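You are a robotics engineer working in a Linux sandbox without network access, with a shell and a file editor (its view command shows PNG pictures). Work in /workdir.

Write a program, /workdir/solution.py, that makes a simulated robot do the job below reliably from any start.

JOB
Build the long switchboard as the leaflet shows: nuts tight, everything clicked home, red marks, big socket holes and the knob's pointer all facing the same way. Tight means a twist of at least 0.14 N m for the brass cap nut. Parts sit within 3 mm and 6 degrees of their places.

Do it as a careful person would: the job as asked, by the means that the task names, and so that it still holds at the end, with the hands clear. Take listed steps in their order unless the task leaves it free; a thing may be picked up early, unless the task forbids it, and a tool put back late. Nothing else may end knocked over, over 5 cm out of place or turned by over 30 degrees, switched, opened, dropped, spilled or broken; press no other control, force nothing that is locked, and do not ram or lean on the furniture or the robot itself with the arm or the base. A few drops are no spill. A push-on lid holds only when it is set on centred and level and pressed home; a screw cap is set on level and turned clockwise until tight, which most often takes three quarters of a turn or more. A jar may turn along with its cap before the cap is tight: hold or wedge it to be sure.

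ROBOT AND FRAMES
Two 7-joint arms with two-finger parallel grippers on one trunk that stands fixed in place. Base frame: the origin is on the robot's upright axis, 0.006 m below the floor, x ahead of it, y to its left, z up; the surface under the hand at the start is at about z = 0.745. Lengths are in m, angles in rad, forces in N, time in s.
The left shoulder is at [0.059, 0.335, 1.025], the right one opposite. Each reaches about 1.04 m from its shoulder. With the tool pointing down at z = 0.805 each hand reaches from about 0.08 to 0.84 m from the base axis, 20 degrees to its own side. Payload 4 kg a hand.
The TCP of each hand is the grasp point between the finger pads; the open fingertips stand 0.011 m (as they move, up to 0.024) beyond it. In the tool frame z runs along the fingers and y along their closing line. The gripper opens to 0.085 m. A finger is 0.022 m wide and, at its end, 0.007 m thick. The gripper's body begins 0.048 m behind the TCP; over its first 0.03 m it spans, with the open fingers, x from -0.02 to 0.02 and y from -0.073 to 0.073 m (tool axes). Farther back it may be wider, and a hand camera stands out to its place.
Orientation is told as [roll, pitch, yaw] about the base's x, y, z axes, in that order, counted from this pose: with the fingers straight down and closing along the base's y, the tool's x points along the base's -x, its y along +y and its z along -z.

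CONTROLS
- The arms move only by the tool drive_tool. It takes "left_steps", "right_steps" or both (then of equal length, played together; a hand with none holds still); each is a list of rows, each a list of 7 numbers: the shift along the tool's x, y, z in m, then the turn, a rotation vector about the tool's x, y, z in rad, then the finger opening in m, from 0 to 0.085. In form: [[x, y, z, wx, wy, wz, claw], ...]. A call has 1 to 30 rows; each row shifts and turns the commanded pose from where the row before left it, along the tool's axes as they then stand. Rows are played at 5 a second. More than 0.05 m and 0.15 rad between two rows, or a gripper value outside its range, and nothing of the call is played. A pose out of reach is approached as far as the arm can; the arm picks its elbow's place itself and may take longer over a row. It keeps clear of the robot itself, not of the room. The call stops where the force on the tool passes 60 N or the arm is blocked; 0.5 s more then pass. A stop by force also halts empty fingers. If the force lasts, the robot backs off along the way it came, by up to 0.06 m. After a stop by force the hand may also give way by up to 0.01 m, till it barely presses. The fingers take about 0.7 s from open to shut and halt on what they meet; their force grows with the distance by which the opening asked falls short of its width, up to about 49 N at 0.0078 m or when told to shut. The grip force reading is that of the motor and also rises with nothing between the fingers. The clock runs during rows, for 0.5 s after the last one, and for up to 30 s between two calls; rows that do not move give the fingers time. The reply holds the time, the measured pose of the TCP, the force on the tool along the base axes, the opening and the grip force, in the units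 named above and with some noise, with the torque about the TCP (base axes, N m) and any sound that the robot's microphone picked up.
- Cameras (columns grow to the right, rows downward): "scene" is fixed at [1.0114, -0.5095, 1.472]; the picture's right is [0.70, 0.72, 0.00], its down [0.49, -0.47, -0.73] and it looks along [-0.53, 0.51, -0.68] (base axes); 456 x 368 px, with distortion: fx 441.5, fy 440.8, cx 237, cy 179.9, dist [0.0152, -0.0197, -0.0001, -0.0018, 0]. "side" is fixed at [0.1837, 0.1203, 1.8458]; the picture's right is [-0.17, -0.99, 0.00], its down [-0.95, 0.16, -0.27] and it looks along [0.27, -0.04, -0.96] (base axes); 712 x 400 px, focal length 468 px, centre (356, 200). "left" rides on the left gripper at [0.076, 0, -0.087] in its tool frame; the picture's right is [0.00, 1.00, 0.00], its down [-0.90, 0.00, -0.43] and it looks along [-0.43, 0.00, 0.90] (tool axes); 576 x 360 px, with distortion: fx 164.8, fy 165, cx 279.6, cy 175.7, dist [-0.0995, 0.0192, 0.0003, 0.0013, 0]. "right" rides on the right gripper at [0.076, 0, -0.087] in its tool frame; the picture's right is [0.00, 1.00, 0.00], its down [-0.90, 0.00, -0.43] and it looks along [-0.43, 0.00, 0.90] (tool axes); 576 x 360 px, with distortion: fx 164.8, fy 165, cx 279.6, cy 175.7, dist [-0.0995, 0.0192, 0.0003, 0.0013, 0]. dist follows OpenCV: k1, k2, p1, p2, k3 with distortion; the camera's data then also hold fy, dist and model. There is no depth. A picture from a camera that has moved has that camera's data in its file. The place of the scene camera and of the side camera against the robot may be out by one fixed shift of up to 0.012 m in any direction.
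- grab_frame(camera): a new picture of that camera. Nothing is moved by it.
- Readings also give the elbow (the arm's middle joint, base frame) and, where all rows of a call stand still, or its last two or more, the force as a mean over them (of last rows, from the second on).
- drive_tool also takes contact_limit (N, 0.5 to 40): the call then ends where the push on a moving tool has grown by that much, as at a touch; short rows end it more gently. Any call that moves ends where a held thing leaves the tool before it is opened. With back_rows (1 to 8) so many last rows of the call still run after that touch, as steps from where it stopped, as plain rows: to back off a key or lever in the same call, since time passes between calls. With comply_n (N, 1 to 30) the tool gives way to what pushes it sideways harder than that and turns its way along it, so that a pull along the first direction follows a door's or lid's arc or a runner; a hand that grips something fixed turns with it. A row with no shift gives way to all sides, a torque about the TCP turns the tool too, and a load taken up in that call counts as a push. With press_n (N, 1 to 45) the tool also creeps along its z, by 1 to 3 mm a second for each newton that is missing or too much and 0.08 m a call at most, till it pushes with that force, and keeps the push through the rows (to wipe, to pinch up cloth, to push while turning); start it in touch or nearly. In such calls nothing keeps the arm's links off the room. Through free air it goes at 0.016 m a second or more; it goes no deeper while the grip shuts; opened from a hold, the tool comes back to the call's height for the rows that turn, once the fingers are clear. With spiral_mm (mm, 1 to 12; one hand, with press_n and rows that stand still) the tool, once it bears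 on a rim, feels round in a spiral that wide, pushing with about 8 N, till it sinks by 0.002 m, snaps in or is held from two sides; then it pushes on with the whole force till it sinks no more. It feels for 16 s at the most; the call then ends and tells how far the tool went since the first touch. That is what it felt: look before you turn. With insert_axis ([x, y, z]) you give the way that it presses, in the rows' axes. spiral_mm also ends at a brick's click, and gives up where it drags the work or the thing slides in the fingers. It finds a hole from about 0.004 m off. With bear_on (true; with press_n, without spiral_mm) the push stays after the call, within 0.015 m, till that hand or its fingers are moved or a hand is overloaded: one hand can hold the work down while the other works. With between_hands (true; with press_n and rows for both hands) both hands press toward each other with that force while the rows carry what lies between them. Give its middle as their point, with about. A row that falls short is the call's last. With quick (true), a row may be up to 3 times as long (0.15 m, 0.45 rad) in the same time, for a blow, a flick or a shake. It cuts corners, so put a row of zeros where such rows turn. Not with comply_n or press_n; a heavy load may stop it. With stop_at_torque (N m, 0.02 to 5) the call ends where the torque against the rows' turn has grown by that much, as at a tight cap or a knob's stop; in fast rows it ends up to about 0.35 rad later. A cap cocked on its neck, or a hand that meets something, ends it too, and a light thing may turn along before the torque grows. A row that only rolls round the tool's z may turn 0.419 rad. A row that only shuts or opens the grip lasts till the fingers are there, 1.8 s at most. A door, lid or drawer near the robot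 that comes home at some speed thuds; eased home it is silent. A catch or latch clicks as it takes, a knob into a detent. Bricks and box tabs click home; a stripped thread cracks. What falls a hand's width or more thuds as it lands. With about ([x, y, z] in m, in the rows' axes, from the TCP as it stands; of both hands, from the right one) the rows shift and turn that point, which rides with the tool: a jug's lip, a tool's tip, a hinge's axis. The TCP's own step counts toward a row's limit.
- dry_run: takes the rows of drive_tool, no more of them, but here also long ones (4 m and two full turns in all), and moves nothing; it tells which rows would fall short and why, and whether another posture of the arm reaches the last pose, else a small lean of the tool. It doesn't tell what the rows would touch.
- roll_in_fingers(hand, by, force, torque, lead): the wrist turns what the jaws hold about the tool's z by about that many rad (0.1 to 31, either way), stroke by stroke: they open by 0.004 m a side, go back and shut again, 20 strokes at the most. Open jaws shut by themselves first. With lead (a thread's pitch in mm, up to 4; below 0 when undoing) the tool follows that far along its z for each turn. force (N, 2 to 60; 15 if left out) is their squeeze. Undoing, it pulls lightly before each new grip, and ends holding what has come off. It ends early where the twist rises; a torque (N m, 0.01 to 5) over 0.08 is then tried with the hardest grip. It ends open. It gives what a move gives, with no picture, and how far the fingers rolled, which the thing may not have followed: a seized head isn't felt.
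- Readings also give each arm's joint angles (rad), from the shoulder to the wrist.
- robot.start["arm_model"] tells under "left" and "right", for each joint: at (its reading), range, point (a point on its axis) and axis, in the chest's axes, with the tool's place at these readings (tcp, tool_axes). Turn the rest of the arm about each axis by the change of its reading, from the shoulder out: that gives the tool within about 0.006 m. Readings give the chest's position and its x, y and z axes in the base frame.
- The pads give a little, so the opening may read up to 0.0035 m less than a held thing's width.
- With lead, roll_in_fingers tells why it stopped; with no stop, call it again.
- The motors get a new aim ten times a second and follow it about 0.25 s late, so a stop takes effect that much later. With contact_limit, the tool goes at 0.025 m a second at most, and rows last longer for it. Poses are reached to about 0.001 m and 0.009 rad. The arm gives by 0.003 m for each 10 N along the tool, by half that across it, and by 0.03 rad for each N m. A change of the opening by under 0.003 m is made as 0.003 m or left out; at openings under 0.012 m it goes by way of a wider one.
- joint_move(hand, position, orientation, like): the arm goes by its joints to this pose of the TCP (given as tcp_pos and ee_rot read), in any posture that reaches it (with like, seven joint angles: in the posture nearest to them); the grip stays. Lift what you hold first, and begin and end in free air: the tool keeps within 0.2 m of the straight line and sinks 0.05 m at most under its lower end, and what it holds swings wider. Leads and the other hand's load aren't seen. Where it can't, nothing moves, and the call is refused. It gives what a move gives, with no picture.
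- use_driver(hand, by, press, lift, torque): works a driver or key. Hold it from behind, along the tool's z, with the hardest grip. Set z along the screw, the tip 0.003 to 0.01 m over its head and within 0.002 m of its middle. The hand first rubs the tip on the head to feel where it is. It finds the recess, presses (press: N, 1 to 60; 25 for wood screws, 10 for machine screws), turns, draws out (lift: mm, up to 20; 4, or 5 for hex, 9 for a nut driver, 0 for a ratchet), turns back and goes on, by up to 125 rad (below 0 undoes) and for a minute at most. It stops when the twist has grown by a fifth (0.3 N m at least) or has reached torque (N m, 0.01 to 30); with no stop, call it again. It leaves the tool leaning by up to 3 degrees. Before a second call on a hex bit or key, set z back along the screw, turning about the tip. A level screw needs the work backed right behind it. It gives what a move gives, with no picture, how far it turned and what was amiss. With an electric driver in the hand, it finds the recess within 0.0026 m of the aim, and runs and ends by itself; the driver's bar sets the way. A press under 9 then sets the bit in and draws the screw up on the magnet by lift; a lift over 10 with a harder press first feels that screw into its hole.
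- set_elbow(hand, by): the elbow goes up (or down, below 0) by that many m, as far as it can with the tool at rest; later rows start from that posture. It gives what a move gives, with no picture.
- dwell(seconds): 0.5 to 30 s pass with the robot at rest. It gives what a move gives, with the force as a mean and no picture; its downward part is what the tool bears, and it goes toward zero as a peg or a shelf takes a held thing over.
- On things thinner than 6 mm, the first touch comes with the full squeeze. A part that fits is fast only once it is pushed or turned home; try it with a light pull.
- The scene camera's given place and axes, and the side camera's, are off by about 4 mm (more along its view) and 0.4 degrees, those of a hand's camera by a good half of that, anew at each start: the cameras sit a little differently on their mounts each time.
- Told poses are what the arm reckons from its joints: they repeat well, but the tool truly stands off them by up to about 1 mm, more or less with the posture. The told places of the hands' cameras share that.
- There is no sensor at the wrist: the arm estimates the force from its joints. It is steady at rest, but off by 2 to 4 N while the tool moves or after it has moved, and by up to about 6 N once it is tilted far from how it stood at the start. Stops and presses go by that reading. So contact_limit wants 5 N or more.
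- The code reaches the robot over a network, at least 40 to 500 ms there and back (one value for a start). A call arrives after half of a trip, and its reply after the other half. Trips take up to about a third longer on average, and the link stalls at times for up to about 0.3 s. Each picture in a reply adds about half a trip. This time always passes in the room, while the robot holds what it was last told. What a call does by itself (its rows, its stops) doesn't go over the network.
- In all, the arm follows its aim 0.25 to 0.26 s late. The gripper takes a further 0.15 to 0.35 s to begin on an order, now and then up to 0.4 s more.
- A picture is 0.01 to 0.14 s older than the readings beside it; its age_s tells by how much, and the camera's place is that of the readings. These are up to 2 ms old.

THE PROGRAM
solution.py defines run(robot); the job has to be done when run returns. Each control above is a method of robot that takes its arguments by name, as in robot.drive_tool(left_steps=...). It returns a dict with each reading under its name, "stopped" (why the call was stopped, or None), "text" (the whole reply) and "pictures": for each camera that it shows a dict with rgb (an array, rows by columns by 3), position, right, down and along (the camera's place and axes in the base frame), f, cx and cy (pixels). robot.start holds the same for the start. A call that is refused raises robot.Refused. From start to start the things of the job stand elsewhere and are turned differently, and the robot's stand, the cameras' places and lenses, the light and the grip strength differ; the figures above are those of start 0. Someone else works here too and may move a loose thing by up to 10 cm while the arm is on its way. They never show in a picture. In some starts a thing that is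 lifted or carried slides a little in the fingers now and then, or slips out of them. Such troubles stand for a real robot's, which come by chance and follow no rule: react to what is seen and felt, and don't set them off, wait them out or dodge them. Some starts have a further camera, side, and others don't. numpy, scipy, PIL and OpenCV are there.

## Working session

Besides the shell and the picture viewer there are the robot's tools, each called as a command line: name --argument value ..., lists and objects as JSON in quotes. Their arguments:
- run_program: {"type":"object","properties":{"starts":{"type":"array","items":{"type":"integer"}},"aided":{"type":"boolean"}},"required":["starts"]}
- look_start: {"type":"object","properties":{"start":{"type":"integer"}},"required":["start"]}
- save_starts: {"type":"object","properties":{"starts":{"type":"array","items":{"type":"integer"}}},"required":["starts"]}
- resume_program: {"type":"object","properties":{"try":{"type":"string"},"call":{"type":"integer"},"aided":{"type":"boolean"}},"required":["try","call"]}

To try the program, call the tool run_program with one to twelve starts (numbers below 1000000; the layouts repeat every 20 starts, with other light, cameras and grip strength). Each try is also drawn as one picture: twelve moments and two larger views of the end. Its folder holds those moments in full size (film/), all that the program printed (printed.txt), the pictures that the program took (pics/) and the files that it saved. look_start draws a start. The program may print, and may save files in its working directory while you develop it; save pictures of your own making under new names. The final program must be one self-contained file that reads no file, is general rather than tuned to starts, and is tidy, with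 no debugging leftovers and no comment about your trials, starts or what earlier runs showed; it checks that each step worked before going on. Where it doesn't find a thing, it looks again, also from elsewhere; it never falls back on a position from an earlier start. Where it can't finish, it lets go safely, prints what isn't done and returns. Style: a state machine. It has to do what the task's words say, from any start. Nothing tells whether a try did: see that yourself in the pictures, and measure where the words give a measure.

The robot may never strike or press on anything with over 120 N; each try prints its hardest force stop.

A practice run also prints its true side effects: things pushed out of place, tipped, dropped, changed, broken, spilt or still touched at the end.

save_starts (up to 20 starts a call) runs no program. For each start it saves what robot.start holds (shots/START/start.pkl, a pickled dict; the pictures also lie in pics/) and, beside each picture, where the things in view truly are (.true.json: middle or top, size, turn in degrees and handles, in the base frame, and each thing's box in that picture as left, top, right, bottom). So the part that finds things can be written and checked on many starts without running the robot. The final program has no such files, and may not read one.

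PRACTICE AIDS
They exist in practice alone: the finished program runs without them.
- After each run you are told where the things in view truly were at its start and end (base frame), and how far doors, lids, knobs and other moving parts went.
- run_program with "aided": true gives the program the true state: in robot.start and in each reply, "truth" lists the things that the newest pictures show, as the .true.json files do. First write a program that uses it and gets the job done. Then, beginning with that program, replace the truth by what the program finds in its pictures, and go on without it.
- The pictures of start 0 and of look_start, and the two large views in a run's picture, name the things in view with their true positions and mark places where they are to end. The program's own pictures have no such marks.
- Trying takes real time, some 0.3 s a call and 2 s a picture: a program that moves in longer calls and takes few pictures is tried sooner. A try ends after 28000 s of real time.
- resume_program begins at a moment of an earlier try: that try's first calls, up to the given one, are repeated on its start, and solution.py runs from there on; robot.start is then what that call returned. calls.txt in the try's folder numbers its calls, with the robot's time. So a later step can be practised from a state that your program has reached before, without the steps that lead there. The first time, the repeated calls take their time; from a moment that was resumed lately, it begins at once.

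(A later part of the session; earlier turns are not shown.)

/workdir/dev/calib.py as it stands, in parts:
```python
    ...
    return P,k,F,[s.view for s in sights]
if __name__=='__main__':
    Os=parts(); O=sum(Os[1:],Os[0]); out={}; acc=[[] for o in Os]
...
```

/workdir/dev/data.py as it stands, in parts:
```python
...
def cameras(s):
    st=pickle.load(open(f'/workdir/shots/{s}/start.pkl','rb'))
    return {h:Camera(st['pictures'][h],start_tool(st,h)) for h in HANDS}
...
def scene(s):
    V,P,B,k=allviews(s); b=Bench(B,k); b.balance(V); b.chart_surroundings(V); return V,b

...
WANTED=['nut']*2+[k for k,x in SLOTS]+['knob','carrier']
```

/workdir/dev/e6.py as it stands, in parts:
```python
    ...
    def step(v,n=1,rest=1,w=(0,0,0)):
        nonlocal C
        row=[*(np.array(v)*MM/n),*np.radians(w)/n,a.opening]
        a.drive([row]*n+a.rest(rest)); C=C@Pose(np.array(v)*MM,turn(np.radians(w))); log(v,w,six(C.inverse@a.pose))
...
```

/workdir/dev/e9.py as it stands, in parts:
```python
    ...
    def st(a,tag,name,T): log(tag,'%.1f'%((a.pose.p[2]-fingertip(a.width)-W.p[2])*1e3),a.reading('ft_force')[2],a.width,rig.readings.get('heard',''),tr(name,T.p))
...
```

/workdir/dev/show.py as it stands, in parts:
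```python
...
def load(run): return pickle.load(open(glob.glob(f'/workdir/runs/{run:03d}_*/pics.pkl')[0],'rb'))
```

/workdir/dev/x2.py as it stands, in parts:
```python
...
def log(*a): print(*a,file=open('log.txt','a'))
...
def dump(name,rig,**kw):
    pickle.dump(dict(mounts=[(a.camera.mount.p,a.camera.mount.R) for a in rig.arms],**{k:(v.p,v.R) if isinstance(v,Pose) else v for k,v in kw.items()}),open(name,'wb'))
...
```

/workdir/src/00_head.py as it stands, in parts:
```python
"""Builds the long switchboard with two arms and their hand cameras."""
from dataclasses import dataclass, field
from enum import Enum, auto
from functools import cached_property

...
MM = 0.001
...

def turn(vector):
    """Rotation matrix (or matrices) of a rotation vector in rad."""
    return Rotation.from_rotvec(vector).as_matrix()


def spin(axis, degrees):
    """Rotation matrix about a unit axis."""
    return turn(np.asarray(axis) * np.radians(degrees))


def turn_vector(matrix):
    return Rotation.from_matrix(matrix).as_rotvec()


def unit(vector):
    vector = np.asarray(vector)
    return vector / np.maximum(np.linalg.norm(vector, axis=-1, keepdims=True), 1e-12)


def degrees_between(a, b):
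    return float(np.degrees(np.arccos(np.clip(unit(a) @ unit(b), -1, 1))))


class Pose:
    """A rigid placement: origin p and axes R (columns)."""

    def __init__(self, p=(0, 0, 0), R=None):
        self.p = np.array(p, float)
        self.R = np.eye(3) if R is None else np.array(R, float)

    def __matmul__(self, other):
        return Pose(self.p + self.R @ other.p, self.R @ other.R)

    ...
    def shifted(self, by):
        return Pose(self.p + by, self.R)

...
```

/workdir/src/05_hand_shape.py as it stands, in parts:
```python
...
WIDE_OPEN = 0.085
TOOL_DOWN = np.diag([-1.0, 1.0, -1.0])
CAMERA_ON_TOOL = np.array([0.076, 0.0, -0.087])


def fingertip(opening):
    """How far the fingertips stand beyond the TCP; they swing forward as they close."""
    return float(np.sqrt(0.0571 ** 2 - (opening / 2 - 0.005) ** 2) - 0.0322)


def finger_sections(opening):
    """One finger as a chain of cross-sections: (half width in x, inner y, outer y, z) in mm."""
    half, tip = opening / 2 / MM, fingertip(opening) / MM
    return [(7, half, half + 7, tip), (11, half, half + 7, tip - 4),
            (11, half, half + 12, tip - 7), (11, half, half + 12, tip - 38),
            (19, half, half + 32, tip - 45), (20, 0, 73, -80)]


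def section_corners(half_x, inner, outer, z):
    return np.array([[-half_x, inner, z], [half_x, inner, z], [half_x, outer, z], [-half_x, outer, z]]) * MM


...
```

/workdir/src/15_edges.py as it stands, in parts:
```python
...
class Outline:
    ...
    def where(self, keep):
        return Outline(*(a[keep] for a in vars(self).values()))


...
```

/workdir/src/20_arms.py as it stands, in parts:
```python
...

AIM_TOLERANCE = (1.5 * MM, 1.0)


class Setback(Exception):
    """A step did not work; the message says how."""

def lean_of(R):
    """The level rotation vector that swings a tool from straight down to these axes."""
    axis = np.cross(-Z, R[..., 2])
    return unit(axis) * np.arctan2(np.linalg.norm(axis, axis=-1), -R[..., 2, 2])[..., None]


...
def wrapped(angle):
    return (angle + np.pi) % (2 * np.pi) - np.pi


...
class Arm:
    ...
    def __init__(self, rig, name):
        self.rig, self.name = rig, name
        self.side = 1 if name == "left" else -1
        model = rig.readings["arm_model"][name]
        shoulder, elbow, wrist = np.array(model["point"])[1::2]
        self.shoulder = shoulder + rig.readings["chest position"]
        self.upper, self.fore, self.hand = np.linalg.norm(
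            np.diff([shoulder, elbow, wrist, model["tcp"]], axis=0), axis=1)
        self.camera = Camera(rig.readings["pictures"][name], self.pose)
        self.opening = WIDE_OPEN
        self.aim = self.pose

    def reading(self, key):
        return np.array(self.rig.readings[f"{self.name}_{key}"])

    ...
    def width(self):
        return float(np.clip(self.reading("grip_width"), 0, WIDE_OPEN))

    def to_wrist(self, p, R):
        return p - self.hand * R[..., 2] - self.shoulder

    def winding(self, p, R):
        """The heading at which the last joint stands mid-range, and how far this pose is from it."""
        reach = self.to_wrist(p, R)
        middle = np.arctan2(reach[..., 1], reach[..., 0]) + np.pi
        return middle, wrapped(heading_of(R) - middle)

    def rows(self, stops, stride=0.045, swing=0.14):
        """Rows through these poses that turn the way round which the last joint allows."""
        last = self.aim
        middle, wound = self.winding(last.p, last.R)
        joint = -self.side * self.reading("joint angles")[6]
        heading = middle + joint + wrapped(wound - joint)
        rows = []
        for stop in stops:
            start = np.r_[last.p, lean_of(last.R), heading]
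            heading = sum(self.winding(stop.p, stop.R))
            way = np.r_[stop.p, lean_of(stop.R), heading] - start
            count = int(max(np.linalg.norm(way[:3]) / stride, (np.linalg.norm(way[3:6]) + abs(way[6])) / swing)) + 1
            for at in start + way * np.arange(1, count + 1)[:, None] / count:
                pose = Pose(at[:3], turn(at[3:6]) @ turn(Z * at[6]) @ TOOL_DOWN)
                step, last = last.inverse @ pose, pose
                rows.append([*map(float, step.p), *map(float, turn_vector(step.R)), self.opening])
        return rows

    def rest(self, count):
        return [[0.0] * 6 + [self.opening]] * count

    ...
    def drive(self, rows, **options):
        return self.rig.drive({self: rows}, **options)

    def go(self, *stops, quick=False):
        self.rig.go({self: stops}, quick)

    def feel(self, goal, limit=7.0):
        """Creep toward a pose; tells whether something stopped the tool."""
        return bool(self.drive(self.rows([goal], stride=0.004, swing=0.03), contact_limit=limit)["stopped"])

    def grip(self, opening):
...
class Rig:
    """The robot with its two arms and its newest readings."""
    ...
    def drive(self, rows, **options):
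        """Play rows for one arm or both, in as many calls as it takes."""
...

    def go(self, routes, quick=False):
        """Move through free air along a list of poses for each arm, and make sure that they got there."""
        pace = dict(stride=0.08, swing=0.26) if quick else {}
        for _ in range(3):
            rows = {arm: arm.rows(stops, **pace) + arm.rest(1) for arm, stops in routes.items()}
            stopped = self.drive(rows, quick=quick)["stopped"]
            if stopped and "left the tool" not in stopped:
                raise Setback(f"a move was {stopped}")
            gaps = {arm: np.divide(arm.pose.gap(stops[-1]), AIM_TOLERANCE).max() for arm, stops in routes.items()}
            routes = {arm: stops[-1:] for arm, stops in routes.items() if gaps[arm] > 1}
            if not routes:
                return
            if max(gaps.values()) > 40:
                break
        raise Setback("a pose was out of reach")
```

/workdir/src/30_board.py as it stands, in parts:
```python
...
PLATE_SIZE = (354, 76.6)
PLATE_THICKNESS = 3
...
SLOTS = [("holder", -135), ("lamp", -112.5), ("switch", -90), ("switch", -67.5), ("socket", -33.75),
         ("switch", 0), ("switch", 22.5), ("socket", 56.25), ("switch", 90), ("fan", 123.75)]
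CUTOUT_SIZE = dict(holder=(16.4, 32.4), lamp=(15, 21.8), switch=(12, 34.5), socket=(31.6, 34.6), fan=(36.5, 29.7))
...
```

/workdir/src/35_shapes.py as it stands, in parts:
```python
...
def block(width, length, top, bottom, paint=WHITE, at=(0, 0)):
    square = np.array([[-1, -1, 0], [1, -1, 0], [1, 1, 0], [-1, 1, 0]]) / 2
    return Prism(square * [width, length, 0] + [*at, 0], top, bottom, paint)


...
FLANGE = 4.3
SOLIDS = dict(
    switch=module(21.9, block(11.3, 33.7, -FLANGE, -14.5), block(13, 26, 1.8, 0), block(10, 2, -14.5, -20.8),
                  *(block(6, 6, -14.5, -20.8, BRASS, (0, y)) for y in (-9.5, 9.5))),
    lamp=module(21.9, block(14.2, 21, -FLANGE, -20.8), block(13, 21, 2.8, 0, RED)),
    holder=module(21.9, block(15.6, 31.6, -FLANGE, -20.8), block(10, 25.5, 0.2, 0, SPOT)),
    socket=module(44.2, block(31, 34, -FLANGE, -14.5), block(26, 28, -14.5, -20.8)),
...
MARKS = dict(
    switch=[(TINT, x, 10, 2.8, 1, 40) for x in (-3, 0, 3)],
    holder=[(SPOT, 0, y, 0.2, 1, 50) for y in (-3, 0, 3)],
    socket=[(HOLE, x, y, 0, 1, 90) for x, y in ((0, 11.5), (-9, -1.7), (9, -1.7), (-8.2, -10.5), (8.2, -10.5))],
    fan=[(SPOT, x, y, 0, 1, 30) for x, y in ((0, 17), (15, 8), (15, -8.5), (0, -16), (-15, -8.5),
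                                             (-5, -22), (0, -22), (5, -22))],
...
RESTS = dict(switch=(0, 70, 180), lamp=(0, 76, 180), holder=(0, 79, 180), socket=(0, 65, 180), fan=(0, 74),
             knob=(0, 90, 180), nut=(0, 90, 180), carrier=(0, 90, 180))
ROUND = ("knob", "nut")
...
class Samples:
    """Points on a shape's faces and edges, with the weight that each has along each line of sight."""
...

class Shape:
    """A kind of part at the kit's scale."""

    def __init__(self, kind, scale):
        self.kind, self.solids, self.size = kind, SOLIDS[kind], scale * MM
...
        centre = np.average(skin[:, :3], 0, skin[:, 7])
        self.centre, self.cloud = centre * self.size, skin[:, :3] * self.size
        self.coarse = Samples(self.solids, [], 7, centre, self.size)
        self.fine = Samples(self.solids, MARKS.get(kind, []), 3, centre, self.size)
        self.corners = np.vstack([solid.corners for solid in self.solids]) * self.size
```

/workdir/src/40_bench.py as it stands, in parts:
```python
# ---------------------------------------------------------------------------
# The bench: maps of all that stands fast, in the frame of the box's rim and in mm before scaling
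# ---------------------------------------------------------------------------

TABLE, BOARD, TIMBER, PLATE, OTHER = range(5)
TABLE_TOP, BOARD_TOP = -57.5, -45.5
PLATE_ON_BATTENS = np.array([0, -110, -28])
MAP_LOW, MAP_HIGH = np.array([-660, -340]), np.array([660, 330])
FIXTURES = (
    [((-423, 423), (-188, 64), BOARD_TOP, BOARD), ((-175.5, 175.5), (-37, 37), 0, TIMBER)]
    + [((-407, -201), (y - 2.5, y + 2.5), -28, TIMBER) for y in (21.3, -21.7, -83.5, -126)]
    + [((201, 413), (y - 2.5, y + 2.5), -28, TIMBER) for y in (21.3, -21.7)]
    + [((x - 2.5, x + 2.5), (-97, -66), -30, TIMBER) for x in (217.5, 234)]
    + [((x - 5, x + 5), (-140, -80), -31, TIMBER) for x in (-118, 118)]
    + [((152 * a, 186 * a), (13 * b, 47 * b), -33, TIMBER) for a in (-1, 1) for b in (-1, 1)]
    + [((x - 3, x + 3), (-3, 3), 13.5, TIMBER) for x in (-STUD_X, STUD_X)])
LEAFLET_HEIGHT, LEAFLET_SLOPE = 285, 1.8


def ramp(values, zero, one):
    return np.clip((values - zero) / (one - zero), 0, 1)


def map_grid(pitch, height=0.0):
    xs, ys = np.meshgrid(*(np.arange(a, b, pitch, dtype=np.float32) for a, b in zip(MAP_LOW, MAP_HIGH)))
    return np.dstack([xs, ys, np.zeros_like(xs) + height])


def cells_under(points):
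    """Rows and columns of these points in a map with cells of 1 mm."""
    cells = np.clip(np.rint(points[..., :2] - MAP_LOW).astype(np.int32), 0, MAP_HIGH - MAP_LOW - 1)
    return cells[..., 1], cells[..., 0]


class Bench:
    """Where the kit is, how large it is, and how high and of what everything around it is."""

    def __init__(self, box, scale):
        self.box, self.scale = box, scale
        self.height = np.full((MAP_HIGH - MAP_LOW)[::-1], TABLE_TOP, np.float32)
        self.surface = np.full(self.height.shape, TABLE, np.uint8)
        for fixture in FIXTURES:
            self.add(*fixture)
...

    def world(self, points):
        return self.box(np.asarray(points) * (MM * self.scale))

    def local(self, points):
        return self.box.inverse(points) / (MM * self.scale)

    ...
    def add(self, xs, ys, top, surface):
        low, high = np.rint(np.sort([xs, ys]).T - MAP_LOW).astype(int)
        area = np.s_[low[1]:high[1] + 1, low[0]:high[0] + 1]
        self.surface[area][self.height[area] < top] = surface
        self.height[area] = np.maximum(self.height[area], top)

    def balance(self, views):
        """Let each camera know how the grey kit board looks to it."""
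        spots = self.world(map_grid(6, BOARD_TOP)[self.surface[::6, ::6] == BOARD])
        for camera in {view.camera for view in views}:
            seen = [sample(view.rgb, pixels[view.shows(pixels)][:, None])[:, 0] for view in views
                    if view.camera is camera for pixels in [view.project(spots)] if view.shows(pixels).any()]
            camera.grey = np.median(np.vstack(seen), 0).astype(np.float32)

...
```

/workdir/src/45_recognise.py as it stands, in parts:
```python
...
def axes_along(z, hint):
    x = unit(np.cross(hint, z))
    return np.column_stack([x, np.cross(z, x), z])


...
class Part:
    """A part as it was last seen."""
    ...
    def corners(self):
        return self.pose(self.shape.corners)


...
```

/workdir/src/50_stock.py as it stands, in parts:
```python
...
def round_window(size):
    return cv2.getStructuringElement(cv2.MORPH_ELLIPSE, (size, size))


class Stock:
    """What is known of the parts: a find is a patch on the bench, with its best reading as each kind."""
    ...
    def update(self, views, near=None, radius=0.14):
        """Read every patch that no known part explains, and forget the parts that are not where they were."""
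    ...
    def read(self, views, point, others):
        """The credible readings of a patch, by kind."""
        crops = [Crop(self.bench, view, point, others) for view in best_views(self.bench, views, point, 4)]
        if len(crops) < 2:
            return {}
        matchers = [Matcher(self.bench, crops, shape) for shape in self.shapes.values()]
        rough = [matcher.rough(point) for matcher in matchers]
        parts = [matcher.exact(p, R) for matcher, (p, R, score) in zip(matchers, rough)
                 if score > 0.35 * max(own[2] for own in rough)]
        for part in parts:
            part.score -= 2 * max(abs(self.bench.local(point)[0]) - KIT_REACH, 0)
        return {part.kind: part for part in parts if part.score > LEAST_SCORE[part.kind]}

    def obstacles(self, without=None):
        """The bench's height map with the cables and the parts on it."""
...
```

```bash
cd /workdir; python - <<'E'
p='src/05_hand_shape.py'; s=open(p).read()
s=s.replace('''CAMERA_ON_TOOL = np.array([0.076, 0.0, -0.087])
''','''CAMERA_ON_TOOL = np.array([0.076, 0.0, -0.087])

# Palm, body, rear block, camera, camera housing and wrist: (x from, x to, half width in y, z from, z to) in mm
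HAND_BLOCKS = [(-20, 20, 30, -46, -80), (-37, 37, 37, -88, -170), (-57, -35, 18, -77, -125), (63, 98, 14, -76, -120),
               (35, 85, 45, -120, -165), (-50, 50, 50, -170, -330)]
''')
s+='''def mantle(first, second, pitch):
    """Points all over the solid between two rectangular cross-sections."""
    sides = np.maximum(*(np.abs(corners[2] - corners[0]) for corners in (first, second)))
    sides[2] = abs(second[0, 2] - first[0, 2])
    shares = np.stack(np.meshgrid(*(np.linspace(0, 1, int(side / pitch) + 2) for side in sides)), -1).reshape(-1, 3)
    shares = shares[(shares % 1 == 0).any(1)]
    low, high = (first[i] + shares[:, 2:] * (second[i] - first[i]) for i in (0, 2))
    return low + shares * (high - low)


@lru_cache(64)
def hand_clouds(width, opening):
    """Points on the pads and on the rest of the hand, as it closes from an opening to a width."""
    sweep = (opening - width) / 2 / MM
    rings = [section_corners(x, inner, outer + sweep * (inner > 0), z) for x, inner, outer, z in finger_sections(width)]
    pads = np.vstack([mantle(*pair, 4 * MM) for pair in zip(rings[:3], rings[1:])])
    rest = np.vstack([mantle(*pair, 12 * MM) for pair in zip(rings[3:], rings[4:])]
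                     + [mantle(*(section_corners((right - left) / 2, 0, y, z) for z in zs), (14 + (zs[0] < -150) * 12) * MM)
                        + X * (left + right) / 2 * MM for left, right, y, *zs in HAND_BLOCKS])
    return [np.vstack([half, half * [1, -1, 1]]) for half in (pads, rest)]


'''
open(p,'w').write(s)
p='src/00_head.py'; s=open(p).read()
s=s.replace("from functools import cached_property","from functools import cached_property, lru_cache\nfrom itertools import product").replace("dataclass, field","dataclass, replace")
s=s.replace('''    """A rigid placement: origin p and axes R (columns)."""''','''    """A rigid placement: origin p and axes R (columns); on the left of @ it may also be a stack of them."""''')
s+='''def stacked(poses):
    return Pose([pose.p for pose in poses], [pose.R for pose in poses])


'''
open(p,'w').write(s)

p='src/35_shapes.py'; s=open(p).read()
s=s.replace('''SOLIDS = dict(
''','''SOLIDS = dict(
    plate=[block(*PLATE_SIZE, 0, -PLATE_THICKNESS)],
''')
a=s.index('class Shape:')
s=s[:a]+'''class Shape:
    """A kind of part at the kit's scale."""

    def __init__(self, kind, scale):
        self.kind, self.solids, self.size = kind, SOLIDS[kind], scale * MM
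        skin = np.vstack([solid.skin(1.5) for solid in self.solids])
        self.cloud = skin[:, :3] * self.size
        self.centre = np.average(self.cloud, 0, skin[:, 7])
        self.corners = np.vstack([solid.corners for solid in self.solids]) * self.size

    @cached_property
    def coarse(self):
        return Samples(self.solids, [], 7, self.centre / self.size, self.size)

    @cached_property
    def fine(self):
        return Samples(self.solids, MARKS.get(self.kind, []), 3, self.centre / self.size, self.size)

    @cached_property
    def handles(self):
        """Every pair of opposite faces that the fingers can span; the first solid's ends serve for fitting."""
        pairs = [(solid, normal) for solid in self.solids[:1 if self.kind in ROUND else 2]
                 for normal in [*solid.normals[:len(solid.polygon) // 2], *[Z] * (self.kind in ROUND)]]
        handles = [Handle(self, solid, normal, solid is self.solids[0] and
                          (normal[2] == 0 if self.kind in (*ROUND, "carrier") else normal[0] == 0)) for solid, normal in pairs]
        return [handle for handle in handles if handle.width < WIDE_OPEN]


'''
open(p,'w').write(s)
p='src/50_stock.py'; s=open(p).read()
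s=s.replace("for shape in self.shapes.values()]\n        rough","for kind, shape in self.shapes.items() if kind in RESTS]\n        rough")
open(p,'w').write(s)
p='src/40_bench.py'; s=open(p).read()
s=s.replace("        self.add((-177, 177), (-148, -72), -28, OTHER)\n","")
s=s.replace("""        spots = self.world(map_grid(6, BOARD_TOP)[self.surface[::6, ::6] == BOARD])
""","""        spots = map_grid(6, BOARD_TOP)[self.surface[::6, ::6] == BOARD]
        spots = self.world(spots[np.abs(spots[:, 0]) > 0.6 * PLATE_SIZE[0]])
""")
open(p,'w').write(s)

p='src/20_arms.py'; s=open(p).read()
s=s.replace('''AIM_TOLERANCE = (1.5 * MM, 1.0)
''','''AIM_TOLERANCE = (1.5 * MM, 1.0)
WINDING_LIMIT = 2.7
ACROSS_LIMIT = 0.27
GIVE_PER_NEWTON = 0.58 * MM
''')
s=s.replace('''        self.upper, self.fore, self.hand = np.linalg.norm(
            np.diff([shoulder, elbow, wrist, model["tcp"]], axis=0), axis=1)
''','''        upper, fore, self.hand = np.linalg.norm(np.diff([shoulder, elbow, wrist, model["tcp"]], axis=0), axis=1)
        folded = np.sqrt(upper ** 2 + fore ** 2 + 2 * upper * fore * np.cos(model["range"][3][1]))
        self.span = (folded + 0.02, upper + fore - 0.013)
        self.shunned = []
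''')
a=s.index('    def rows(self'); b=s.index('    def rest(self')
s=s[:a]+'''    def strain(self, tools):
        """How awkward a pose, or each of a stack, is for this arm; infinite where it is out of reach."""
        reach = self.to_wrist(tools.p, tools.R)
        distance = np.linalg.norm(reach, axis=-1)
        raised = np.linalg.norm(reach + 0.05 * Z, axis=-1)
        spare = np.minimum(np.minimum(distance, raised) - self.span[0], self.span[1] - np.maximum(distance, raised))
        wound = np.abs(self.winding(tools.p, tools.R)[1])
        across = -np.minimum(self.side * tools.p[..., 1], self.side * (reach + self.shoulder)[..., 1])
        cost = ((np.arccos(np.clip(-tools.R[..., 2, 2], -1, 1)) / 0.45) ** 2 + 2 * ramp(spare, 0.04, 0)
                + 0.2 * wound + 5 * ramp(wound, 2, WINDING_LIMIT) + 3 * ramp(across, -0.2, ACROSS_LIMIT))
        possible = (spare > 0) & (wound < WINDING_LIMIT) & (across < ACROSS_LIMIT)
        for pose in self.shunned:
            possible &= (np.linalg.norm(tools.p - pose.p, axis=-1) > 0.05) | (np.sum(tools.R * pose.R, (-1, -2)) < 2.97)
        return np.where(possible, cost, np.inf)

    def within_reach(self, tool):
        """A pose moved level, toward or away from the shoulder, until the arm reaches it with ease."""
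        reach = self.to_wrist(tool.p, tool.R)
        level = np.linalg.norm(reach[:2])
        limits = np.sqrt(np.maximum(np.add(self.span, [0.02, -0.01]) ** 2 - reach[2] ** 2, 0.2 ** 2))
        return tool.shifted(reach * [1, 1, 0] * (np.clip(level, *limits) / level - 1))

    def path(self, start, stops, stride, swing):
        """Poses through these stops that turn the way round which the last joint allows."""
        middle, wound = self.winding(start.p, start.R)
        joint = -self.side * self.reading("joint angles")[6] if start is self.aim else wound
        here = np.r_[start.p, lean_of(start.R), middle + joint + wrapped(wound - joint)]
        for stop in stops:
            way = np.r_[stop.p, lean_of(stop.R), sum(self.winding(stop.p, stop.R))] - here
            count = int(max(np.linalg.norm(way[:3]) / stride, (np.linalg.norm(way[3:6]) + abs(way[6])) / swing)) + 1
            for _ in range(count):
                here = here + way / count
                yield Pose(here[:3], turn(here[3:6]) @ turn(Z * here[6]) @ TOOL_DOWN)

    def rows(self, stops, stride=0.045, swing=0.14):
        poses = [self.aim, *self.path(self.aim, stops, stride, swing)]
        steps = [last.inverse @ pose for last, pose in zip(poses, poses[1:])]
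        return [[*map(float, step.p), *map(float, turn_vector(step.R)), self.opening] for step in steps]

    def first_out_of_reach(self, stops):
        """The first pose on the way through these stops that the robot says it would not reach, or None."""
        for stride, swing in ((0.15, 0.5), (0.3, 1.0), (1.0, 2.0)):
            rows = self.rows(stops, stride, swing)
            if len(rows) <= 30:
                break
        try:
            answer = self.rig.robot.dry_run(**{f"{self.name}_steps": rows})["text"]
        except self.rig.robot.Refused:
            return None
        short = re.search(r"fall short: row (\\d+)", answer)
        return short and list(self.path(self.aim, stops, stride, swing))[int(short[1]) - 1]

'''+s[b:]
s=s.replace('''    def feel(self, goal, limit=7.0):
        """Creep toward a pose; tells whether something stopped the tool."""
        return bool(self.drive(self.rows([goal], stride=0.004, swing=0.03), contact_limit=limit)["stopped"])
''','''    def feel(self, goal, stride=3 * MM):
        """Creep toward a pose; tells how far short of it a touch stopped the tool."""
        way = unit(goal.p - self.aim.p)
        stopped = self.drive(self.rows([goal], stride, 0.03), contact_limit=6.0)["stopped"]
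        return max(float((goal.p - self.pose.p) @ way), 1e-6) if stopped else 0.0

    def press(self, force, way, **options):
        """Push along a direction of the base frame and keep pushing."""
        axis = [float(part) for part in way @ self.pose.R]
        return self.drive(self.rest(5), press_n=force, insert_axis=axis, **options)

    def ease(self, force, way):
        """Take back a push, which has left the commanded pose beyond the tool."""
        self.drive(self.rows([self.aim.shifted(-way * force * GIVE_PER_NEWTON)], 0.008) + self.rest(1))
        self.aim = self.pose
''')
s=s.replace('''    def go(self, *stops, quick=False):
        self.rig.go({self: stops}, quick)''','''    def go(self, *stops, **options):
        self.rig.go({self: stops}, **options)''')
s=s.replace("def go(self, routes, quick=False):","def go(self, routes, quick=False, exact=True):").replace("            if not routes:\n","            if not (routes and exact):\n")
open(p,'w').write(s)
p='src/40_bench.py'; s=open(p).read()
r='''def ramp(values, zero, one):
    return np.clip((values - zero) / (one - zero), 0, 1)


'''
open(p,'w').write(s.replace(r,''))
p='src/00_head.py'; s=open(p).read()
open(p,'w').write(s.replace('def turn(vector):',r+'def turn(vector):').replace('from dataclasses','import re\nfrom dataclasses'))

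open('src/55_grasps.py','w').write('''# ---------------------------------------------------------------------------
# Choosing grasps and ways
# ---------------------------------------------------------------------------

MOST_LEAN, PITCH_STEP = 56, 7.5
HOVER = 0.025
PAD_OFFSETS, PAD_DEPTHS = (0, -6, 6), (-3, 0, 2, 3.7, 6, 8.5)
FINGER_GAPS = ((5 * MM, 0.0), (2.5 * MM, 3.0))

# How near the hand may come to things: (pads or rest of the hand, mm beside, mm above, cost of coming nearer)
MARGINS = [(0, 0, 0.5, np.inf), (1, 3, 1, np.inf), (0, 1, 1.5, 4), (0, 2, 2.2, 2), (0, 4, 2.8, 1), (1, 10, 7, 3)]

# For fitting a part: how far the tool may be pitched against it, and from how high (mm) it may slide into its seat
FITTING = dict(plate=(31, 0), nut=(0, 0), knob=(23, 1), carrier=(23, 2), **dict.fromkeys(CUTOUT_SIZE, (23, 6.5)))


def backed_off(tool, by=HOVER):
    return tool.shifted(-by * tool.R[:, 2])


@dataclass
class Grasp:
    """The tool's pose in a part's frame, the width held, and the opening before and after."""
    tool: Pose
    width: float
    opening: float
    cost: float


class Handle:
    """Two opposite faces of a part."""

    def __init__(self, shape, solid, axis, for_fitting):
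        skin = solid.skin(1.0)
        face = skin[skin[:, 3:6] @ axis > 0.999]
        self.axis, self.for_fitting = axis, for_fitting
        self.centre = solid.corners.mean(0) * shape.size
        self.width = float(np.ptp(solid.corners @ axis) * shape.size)
        self.face, self.areas = (face[:, :3] * shape.size - self.centre) / MM, face[:, 7]
        around = shape.cloud - self.centre
        self.in_the_way = around[np.abs(around @ axis) > self.width / 2 + 0.4 * MM] / MM

    @cached_property
    def tool_axes(self):
        """The tool's axes for every way to close on these faces."""
        ahead = X if self.axis[2] else -Z
        return np.array([spin(self.axis, degrees) @ axes_along(ahead, side * self.axis)
                         for degrees in np.arange(0, 360, PITCH_STEP) for side in (1, -1)])

    def grasps(self, R):
        """The grasps with these tool axes, the firmest first."""
        face, in_the_way, found = self.face @ R, self.in_the_way @ R, []
        for offset, depth in product(PAD_OFFSETS, PAD_DEPTHS):
            past = np.abs(face[:, 0] - offset) - 6, face[:, 2] - depth + 5
            inside_pad = 5 - np.hypot(*np.maximum(past, 0))
            hold = ramp(inside_pad, 0, 4) @ self.areas / min(0.6 * self.areas.sum(), 60)
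            if hold > 0.15 and not np.any((np.abs(in_the_way[:, 0] - offset) < 12.5) & (in_the_way[:, 2] < depth + 1)):
                tool = Pose(self.centre + R @ [offset, 0, depth] * MM - R[:, 2] * fingertip(self.width), R)
                cost = -4 * np.log(min(hold, 1)) + abs(offset) / 8 + abs(depth - 3.7) / 10
                found += [Grasp(tool, self.width, min(self.width + 2 * gap, WIDE_OPEN), cost + extra)
                          for gap, extra in FINGER_GAPS]
        return sorted(found, key=lambda grasp: grasp.cost)


class Terrain:
    """The heights of everything that a hand must keep clear of."""

    def __init__(self, bench, height):
        self.bench = bench
        self.widened = {beside: cv2.dilate(height, round_window(2 * beside + 1)) for _, beside, _, _ in MARGINS}

    def headroom(self, points, beside):
        """By how many mm all these points lie above whatever is within so many mm beside them."""
        points = self.bench.local(points)
        return float(np.min(points[..., 2] - self.widened[beside][cells_under(points)]))

    def crowding(self, tool, grasp, margins=MARGINS):
        """The cost of the hand's nearness to things in a grasp and on its way in."""
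        clouds, cost = [tool(cloud) for cloud in hand_clouds(grasp.width, grasp.opening)], 0
        for back, (piece, beside, above, penalty) in product((0, HOVER / 2), margins):
            if self.headroom(clouds[piece] - back * tool.R[:, 2], beside) < above:
                cost += penalty / (2 if back else 1)
                if cost == np.inf:
                    break
        return cost

    def lift_needed(self, tool, opening, load=np.empty((0, 3))):
        """How far a pose must be raised for the hand and its load to travel safely."""
        cloud = np.vstack([*hand_clouds(opening, opening), load])
        return max(0.0, (16 - self.headroom(tool(cloud), 10)) * MM)

    def route(self, arm, start, goal, load=np.empty((0, 3)), by_way_of=()):
        """Stops that lead up, across at the lowest safe height, and down to a goal."""
        height = max(start.p[2], goal.p[2])
        level = [Pose([*pose.p[:2], height], pose.R) for pose in (start, *by_way_of, goal)]
        lift = max(self.lift_needed(pose, arm.opening, load) for pose in arm.path(level[0], level, 0.015, 0.15))
        return [pose.shifted(Z * lift) for pose in level] + [goal]

    def free_spots(self):
        """Places on the bare board with room to set a part down, each with a cost for its tightness."""
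        room = cv2.distanceTransform(np.uint8(self.widened[0] == BOARD_TOP), cv2.DIST_L2, 5)
        spots = np.array([(x, y, BOARD_TOP) for x in range(-360, 361, 60) for y in (-155, -125, -95)])
        return [(self.bench.world(spot), 3 * ramp(free, 60, 30)) for spot, free in zip(spots, room[cells_under(spots)]) if free > 30]


@dataclass
class Plan:
    """One pick and place: straight into the part's seat, or to a spot where it can be taken better."""
    arm: Arm
    part: Part
    grasp: Grasp
    goal: Pose
    fits: bool
    cost: float

    @property
    def pick(self):
        return self.part.pose @ self.grasp.tool

    @property
    def place(self):
        return self.goal @ self.grasp.tool


class Planner:
    """Finds the cheapest next move of a part toward its seat."""

    def __init__(self, arms, terrain, part, seat):
        self.arms, self.terrain, self.part = arms, terrain, part
        turns = dict(nut=30, plate=360, lamp=180, holder=180, carrier=180).get(part.kind, 360)
        self.seats = [seat @ Pose(R=spin(Z, degrees)) for degrees in range(0, 360, turns)]
        self.most_pitch, self.slide = FITTING[part.kind]

    def fitting_cost(self, handle, R):
        pitch = degrees_between(R[:, 2], -Z)
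        return (pitch / 12) ** 2 if handle.for_fitting and pitch < self.most_pitch + 0.1 else np.inf

    def stopovers(self):
        """Poses in which the part can be set down, and what it would cost to fit it from each."""
        shape, spots = self.part.shape, self.terrain.free_spots()
        if shape.kind == "plate" or not spots:
            return [], np.zeros(0)
        lying = min(RESTS[shape.kind][1] + 12, 90)
        hinges = [handle.axis for handle in shape.handles if handle.for_fitting] if shape.kind in ROUND else [Y]
        hinge = min(hinges, key=lambda axis: abs(self.part.pose.R[2] @ axis))
        poses, costs = [], []
        for tilt, degrees, (spot, tightness) in product((0, lying, -lying), range(0, 360, 30), spots):
            R = self.terrain.bench.box.R @ spin(Z, degrees) @ spin(hinge, tilt)
            poses.append(Pose(spot - R @ shape.centre * [1, 1, 0] - Z * np.min(shape.corners @ R[2]), R))
            costs.append(tightness + (45 if tilt else 12))
        upright, seats = stacked(poses[:len(poses) // 3]), stacked(self.seats)
        onward = np.min([cost + arm.strain(upright @ Pose(handle.centre, R)) + arm.strain(seats @ Pose(handle.centre, R)).min()
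                         for handle in shape.handles for R in handle.tool_axes[handle.tool_axes[:, 2, 2] < -0.8]
                         for cost in [self.fitting_cost(handle, R)] if cost < np.inf for arm in self.arms], 0)
        return poses, np.array(costs) + np.r_[onward, np.zeros(2 * len(onward))]

    def sketches(self):
        """Ways to hold the part and places to take it, with a cost that leaves out the finer points."""
        stopovers, onward = self.stopovers()
        goals = self.seats + stopovers
        stack = stacked(goals)
        for handle, arm in product(self.part.shape.handles, self.arms):
            downward = -handle.tool_axes[..., 2] @ self.part.pose.R[2] > np.cos(np.radians(MOST_LEAN))
            for R in handle.tool_axes[downward]:
                tool = Pose(handle.centre - R[:, 2] * 0.017, R)
                picking = arm.strain(self.part.pose @ tool)
                if picking < np.inf:
                    places = stack @ tool
                    costs = picking + arm.strain(places) + np.r_[[self.fitting_cost(handle, R)] * len(self.seats), onward]
                    costs[-places.R[:, 2, 2] < np.cos(np.radians(MOST_LEAN))] = np.inf
                    for i in {*np.argsort(costs)[:2], *(len(self.seats) + np.argsort(costs[len(self.seats):])[:6])}:
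                        yield costs[i], arm, handle, R, goals[i], i < len(self.seats)

    def best(self):
        best, bound, known = None, np.inf, {}
        for rough_cost, arm, handle, R, goal, fits in sorted(self.sketches(), key=lambda sketch: sketch[0]):
            if rough_cost >= bound:
                break
            key = (handle, R.tobytes())
            if key not in known:
                known[key] = [(grasp.cost + self.terrain.crowding(self.part.pose @ grasp.tool, grasp), grasp)
                              for grasp in handle.grasps(R) if rough_cost + grasp.cost < bound]
            for cost, grasp in known[key]:
                if rough_cost + cost < bound:
                    place = (goal @ grasp.tool).shifted(Z * self.slide * MM * fits)
                    cost += rough_cost + self.terrain.crowding(place, grasp, MARGINS[:2] if fits else MARGINS)
                    if cost < bound:
                        best, bound = Plan(arm, self.part, grasp, goal, fits, cost), cost - 0.3
        return best


''')
E
cat > dev/p1.py <<'E'
from data import *
SEAT=dict(nut=[(-163,13.7),(163,13.7)],knob=[(123.75,22)],carrier=[(-135,17.3)])
for k_,x in SLOTS: SEAT.setdefault(k_,[]).append((x,4.3))
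def desc(pl,b):
    g=pl.grasp; h=[h for h in pl.part.shape.handles if h.width==g.width][0]; o=g.tool.R.T@(g.tool.p-h.centre)*1e3+[0,0,fingertip(g.width)*1e3]
    return '%s %s c%.0f w%.0f gap%.1f off%.0f d%.1f th%.0f lean %.0f/%.0f -> %s t%.0f'%(pl.arm.name[0],'FIT' if pl.fits else 'set',pl.cost,g.width*1e3,(g.opening-g.width)*500,o[0],o[2],180-g.tool.tilt,180-pl.pick.tilt,180-pl.place.tilt,b.local(pl.goal.p)[:2].round(),pl.goal.tilt)
if __name__=='__main__':
  for s in map(int,sys.argv[1:]):
    f='/tmp/st%d.pkl'%s
    if not os.path.exists(f):
        V,b=scene(s); st=Stock(b,WANTED); st.update(V)
        pickle.dump((b.box.p,b.box.R,b.scale,b.height,b.surface,st.cables,[(p.kind,p.pose.p,p.pose.R) for p in st.loose]),open(f,'wb'))
    p_,R_,k,h,su,cab,parts=pickle.load(open(f,'rb')); b=Bench(Pose(p_,R_),k); b.height,b.surface=h,su; st=Stock(b,WANTED); st.cables=cab
    st.finds=[{kd:Part(st.shapes[kd],Pose(p,R),5000)} for kd,p,R in parts]
    class R0: start=pickle.load(open(f'/workdir/shots/{s}/start.pkl','rb'))
    rig=Rig(R0); T=0
    pl=Planner(rig.arms,Terrain(b,st.obstacles()),Part(st.shapes['plate'],b.pose(*PLATE_ON_BATTENS)),b.pose(0,0,3)).best(); print('==',s,pl and desc(pl,b))
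    b.add((-177,177),(-38,38),3,PLATE); seats={k:list(v) for k,v in SEAT.items()}
    for part in sorted(st.loose,key=lambda p:(WANTED.index(p.kind),b.local(p.centre)[0])):
        x,z=seats[part.kind].pop(0); te=Terrain(b,st.obstacles(part)); cur=part; out=[]
        for i in range(4):
            t0=time.time(); pl=Planner(rig.arms,te,cur,b.pose(x,0,z+3)).best(); T+=time.time()-t0
            out.append(desc(pl,b) if pl else 'NONE')
            if not pl or pl.fits: break
            cur=Part(part.shape,pl.goal)
        if len(out)>1 or not pl or pl.cost>8: print(' ',part.kind,'%.0f'%part.pose.tilt,b.local(part.centre)[:2].round(),' | '.join(out if len(out)==1 else out[:-1]+[out[-1][:10]]))
    print('  time %.0f'%T)
E
cd dev;  python p1.py 0 1 3 5 6 7 > /tmp/o1 2>&1 & cd /workdir/dev; python p1.py 8 9 10 12 13 14; wait; cat /tmp/o1
```

```text
== 8 l FIT c10 w74 gap5.0 off-0 d2.0 th15 lean 15/15 -> [-0.  0.] t0
  nut 0 [334. -63.] r set c15 w18 gap5.0 off0 d3.7 th0 lean 0/0 -> [   0. -125.] t0 | l FIT c2 w
  lamp 0 [-263.  -49.] l FIT c9 w53 gap2.5 off-6 d3.7 th8 lean 8/8 -> [-113.    0.] t0
  switch 70 [-457. -195.] l set c21 w53 gap5.0 off-0 d3.7 th38 lean 33/38 -> [-60. -95.] t0 | l FIT c3 w
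  switch 0 [-315.   84.] l set c21 w21 gap5.0 off-0 d3.7 th8 lean 8/7 -> [-60. -95.] t0 | l FIT c7 w
  switch 0 [-236.   59.] l set c19 w21 gap5.0 off-0 d3.7 th8 lean 8/8 -> [   0. -125.] t0 | r set c17 w53 gap5.0 off0 d3.7 th0 lean 0/0 -> [ 300. -125.] t0 | r FIT c5 w
  socket 0 [230.  -0.] r set c21 w53 gap5.0 off0 d3.7 th0 lean 0/0 -> [   0. -125.] t0 | l FIT c5 w
  socket 0 [384.  92.] r set c21 w43 gap5.0 off6 d6.0 th22 lean 22/23 -> [ 300. -125.] t0 | r FIT c6 w
  fan 0 [383.  -1.] r set c16 w43 gap5.0 off0 d3.7 th8 lean 8/8 -> [ 300. -125.] t0 | r FIT c3 w
  carrier 90 [444. -64.] r set c51 w24 gap5.0 off6 d0.0 th90 lean 1/0 -> [ 300. -139.] t90 | r set c23 w30 gap5.0 off6 d3.7 th45 lean 45/45 -> [   0. -125.] t0 | l FIT c3 w
  time 3
== 9 l FIT c2 w77 gap3.9 off0 d6.0 th0 lean 0/0 -> [0. 0.] t0
  holder 0 [-271. -167.] l FIT c10 w55 gap2.5 off-6 d3.7 th15 lean 15/15 -> [-135.    0.] t0
  switch 0 [-329.   -0.] l FIT c10 w55 gap5.0 off0 d0.0 th0 lean 0/0 -> [0. 0.] t0
  switch 173 [-248.  117.] NONE
  carrier 90 [ 217. -211.] r set c48 w25 gap5.0 off-6 d3.7 th90 lean 1/0 -> [ 293. -113.] t90 | r set c24 w32 gap5.0 off-6 d0.0 th52 lean 37/52 -> [   0. -125.] t0 | l FIT c1 w
  time 2
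== 10 l FIT c9 w75 gap4.8 off0 d2.0 th15 lean 15/15 -> [-0.  0.] t0
  nut 0 [ 328. -138.] r set c15 w18 gap5.0 off0 d3.7 th0 lean 0/0 -> [  -0. -125.] t0 | l FIT c1 w
  nut 180 [ 366. -214.] r set c59 w18 gap5.0 off0 d0.0 th142 lean 37/53 -> [  -2. -119.] t90 | r set c48 w18 gap5.0 off0 d3.7 th90 lean 0/0 -> [  -2. -119.] t90 | r set c48 w18 gap5.0 off0 d3.7 th90 lean 0/0 -> [  -2. -119.] t90 | r set c48 
  switch 53 [-347.   92.] NONE
  switch 0 [-329. -107.] l FIT c14 w54 gap5.0 off0 d0.0 th15 lean 15/15 -> [-0. -0.] t0
  switch 0 [-262.    0.] l FIT c15 w54 gap5.0 off6 d3.7 th15 lean 15/15 -> [22. -0.] t0
  switch 0 [-207.   80.] l set c21 w54 gap5.0 off6 d6.0 th15 lean 15/15 -> [  -0. -125.] t0 | r FIT c5 w
  socket 0 [230.  -0.] r set c20 w54 gap5.0 off0 d3.7 th0 lean 0/0 -> [  -0. -125.] t0 | l FIT c4 w
  socket 0 [378.  90.] r set c22 w54 gap5.0 off6 d6.0 th22 lean 23/23 -> [300. -95.] t0 | r FIT c6 w
  carrier 96 [   4. -207.] r set c48 w25 gap5.0 off-6 d3.7 th90 lean 6/0 -> [  -7. -113.] t90 | r set c48 w31 gap5.0 off0 d3.7 th90 lean 0/0 -> [  -7. -113.] t90 | r set c48 w31 gap5.0 off0 d3.7 th90 lean 0/0 -> [  -7. -113.] t90 | r set c48 
  time 3
== 12 l FIT c3 w75 gap5.0 off0 d6.0 th0 lean 0/0 -> [0. 0.] t0
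  nut 90 [ 378. -208.] r set c47 w18 gap5.0 off0 d3.7 th98 lean 10/7 -> [   1. -132.] t90 | l set c28 w18 gap5.0 off0 d-0.0 th38 lean 53/37 -> [   0. -125.] t0 | r FIT c2 w
  switch 70 [-238. -216.] l set c28 w54 gap5.0 off-6 d-3.0 th45 lean 25/45 -> [ -60. -125.] t0 | l FIT c3 w
  carrier 90 [452.  -3.] r set c48 w24 gap5.0 off6 d3.7 th90 lean 1/0 -> [  12. -132.] t90 | l set c23 w31 gap5.0 off-6 d3.7 th45 lean 45/45 -> [ -60. -125.] t0 | l FIT c1 w
  time 3
== 13 r FIT c2 w74 gap5.0 off0 d6.0 th0 lean 0/0 -> [-0. -0.] t0
  nut 90 [330.  92.] r set c47 w18 gap5.0 off0 d3.7 th90 lean 4/0 -> [ 301. -118.] t90 | r set c32 w18 gap5.0 off6 d0.0 th53 lean 37/52 -> [ 300. -125.] t0 | r FIT c0 w
  lamp 76 [-242. -217.] l FIT c12 w53 gap5.0 off-0 d3.7 th22 lean 54/23 -> [-112.    0.] t0
  carrier 90 [ 104. -221.] r set c24 w30 gap5.0 off6 d2.0 th38 lean 53/37 -> [ 300. -125.] t0 | r FIT c1 w
  time 2
== 14 l FIT c2 w74 gap5.0 off0 d6.0 th0 lean 0/0 -> [0. 0.] t0
  switch 180 [-295.  117.] NONE
  switch 70 [-228. -231.] l set c48 w53 gap5.0 off0 d3.7 th98 lean 28/15 -> [   0. -130.] t82 | r set c21 w53 gap5.0 off-0 d3.7 th45 lean 37/45 -> [300. -95.] t0 | r FIT c2 w
  switch 0 [-85.  79.] l FIT c9 w53 gap5.0 off0 d2.0 th0 lean 0/0 -> [90.  0.] t0
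  fan 28 [439.  58.] r FIT c10 w53 gap2.5 off0 d2.0 th0 lean 28/0 -> [124.   0.] t0
  carrier 119 [ 190. -204.] l set c53 w24 gap5.0 off-6 d-0.0 th105 lean 14/15 -> [   7. -113.] t90 | r set c33 w30 gap5.0 off0 d0.0 th52 lean 37/52 -> [300. -95.] t0 | l FIT c3 w
  time 2
== 0 l FIT c3 w76 gap4.4 off0 d6.0 th0 lean 0/0 -> [0. 0.] t0
  nut 0 [ 272. -102.] r set c15 w18 gap5.0 off0 d3.7 th0 lean 0/0 -> [  -0. -125.] t0 | l FIT c1 w
  lamp 0 [-405.  -58.] l FIT c16 w55 gap5.0 off0 d0.0 th0 lean 0/0 -> [-113.    0.] t0
  carrier 66 [ -59. -207.] l FIT c17 w31 gap5.0 off6 d0.0 th22 lean 43/22 -> [-135.    0.] t0
  time 2
== 1 l FIT c3 w74 gap5.0 off0 d6.0 th0 lean 0/0 -> [0. 0.] t0
  nut 0 [293. -84.] r set c15 w18 gap5.0 off0 d3.7 th0 lean 0/0 -> [   0. -125.] t0 | l FIT c1 w
  socket 59 [327.  98.] r set c45 w53 gap5.0 off0 d3.7 th68 lean 9/9 -> [360. -88.] t77 | r FIT c15 
  carrier 90 [ 223. -114.] r set c28 w30 gap5.0 off-6 d3.7 th52 lean 38/52 -> [   0. -125.] t0 | l FIT c1 w
  time 2
== 3 l FIT c3 w73 gap5.0 off0 d6.0 th0 lean 0/0 -> [ 0. -0.] t0
  nut 180 [ 397. -219.] r set c68 w18 gap2.5 off0 d0.0 th142 lean 38/53 -> [ 305. -120.] t90 | r set c30 w18 gap5.0 off0 d0.0 th45 lean 45/45 -> [ 300. -125.] t0 | r FIT c1 w
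  switch 0 [-349.   43.] l FIT c10 w52 gap5.0 off6 d3.7 th8 lean 8/7 -> [0. 0.] t0
  switch 70 [-254.   96.] l set c20 w52 gap5.0 off0 d3.7 th38 lean 33/38 -> [-60. -95.] t0 | l FIT c2 w
  carrier 90 [  84. -222.] r set c29 w30 gap2.5 off-6 d3.7 th52 lean 38/52 -> [   0. -125.] t0 | l FIT c1 w
  time 3
== 5 l FIT c2 w73 gap5.0 off0 d6.0 th0 lean 0/0 -> [0. 0.] t0
  nut 0 [291.  99.] r set c15 w18 gap5.0 off0 d3.7 th0 lean 0/0 -> [  -0. -125.] t0 | l FIT c1 w
  holder 176 [-159. -234.] l set c53 w30 gap5.0 off0 d0.0 th142 lean 41/52 -> [   6. -125.] t90 | l set c23 w53 gap5.0 off0 d3.7 th52 lean 38/52 -> [  -0. -125.] t0 | l FIT c1 w
  switch 7 [-283.   56.] l set c16 w21 gap5.0 off0 d3.7 th0 lean 7/0 -> [-60. -95.] t0 | l FIT c2 w
  socket 0 [229.  50.] r FIT c12 w53 gap5.0 off0 d0.0 th0 lean 0/0 -> [-34.   0.] t0
  knob 90 [ 276. -204.] l set c28 w25 gap5.0 off6 d2.0 th52 lean 38/53 -> [  -0. -125.] t0 | l FIT c3 w
  carrier 90 [ 231. -185.] r set c23 w30 gap5.0 off-0 d0.0 th52 lean 38/53 -> [  -0. -125.] t0 | l FIT c1 w
  time 3
== 6 l FIT c3 w74 gap5.0 off0 d6.0 th0 lean 0/0 -> [ 0. -0.] t0
  switch 4 [-365.   -3.] l FIT c10 w53 gap5.0 off6 d2.0 th15 lean 11/15 -> [-90.  -0.] t0
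  switch 23 [-292.   83.] l set c15 w21 gap5.0 off0 d3.7 th15 lean 8/15 -> [ -60. -125.] t0 | l FIT c2 w
  knob 42 [ 395. -198.] r set c17 w25 gap5.0 off-6 d3.7 th38 lean 16/37 -> [ 360. -125.] t0 | r FIT c1 w
  carrier 90 [474.  30.] r set c46 w30 gap5.0 off0 d2.0 th90 lean 1/0 -> [ 360. -111.] t90 | r set c22 w30 gap5.0 off-6 d2.0 th52 lean 37/52 -> [   0. -125.] t0 | l FIT c1 w
  time 2
== 7 l FIT c3 w77 gap4.2 off0 d6.0 th0 lean 0/0 -> [0. 0.] t0
  nut 0 [ 326. -180.] r set c15 w19 gap5.0 off0 d3.7 th0 lean 0/0 -> [   0. -125.] t0 | l FIT c1 w
  switch 70 [-226.  102.] l set c48 w55 gap5.0 off0 d3.7 th90 lean 20/8 -> [   3. -120.] t82 | r set c24 w55 gap5.0 off-0 d3.7 th52 lean 29/52 -> [ 360. -125.] t0 | r FIT c2 w
  fan 74 [443.  52.] r set c19 w55 gap5.0 off-0 d3.7 th45 lean 29/45 -> [300. -95.] t0 | r FIT c1 w
  carrier 94 [ -14. -212.] l set c25 w31 gap5.0 off-6 d2.0 th52 lean 42/53 -> [-60. -95.] t0 | l FIT c1 w
  time 3
```

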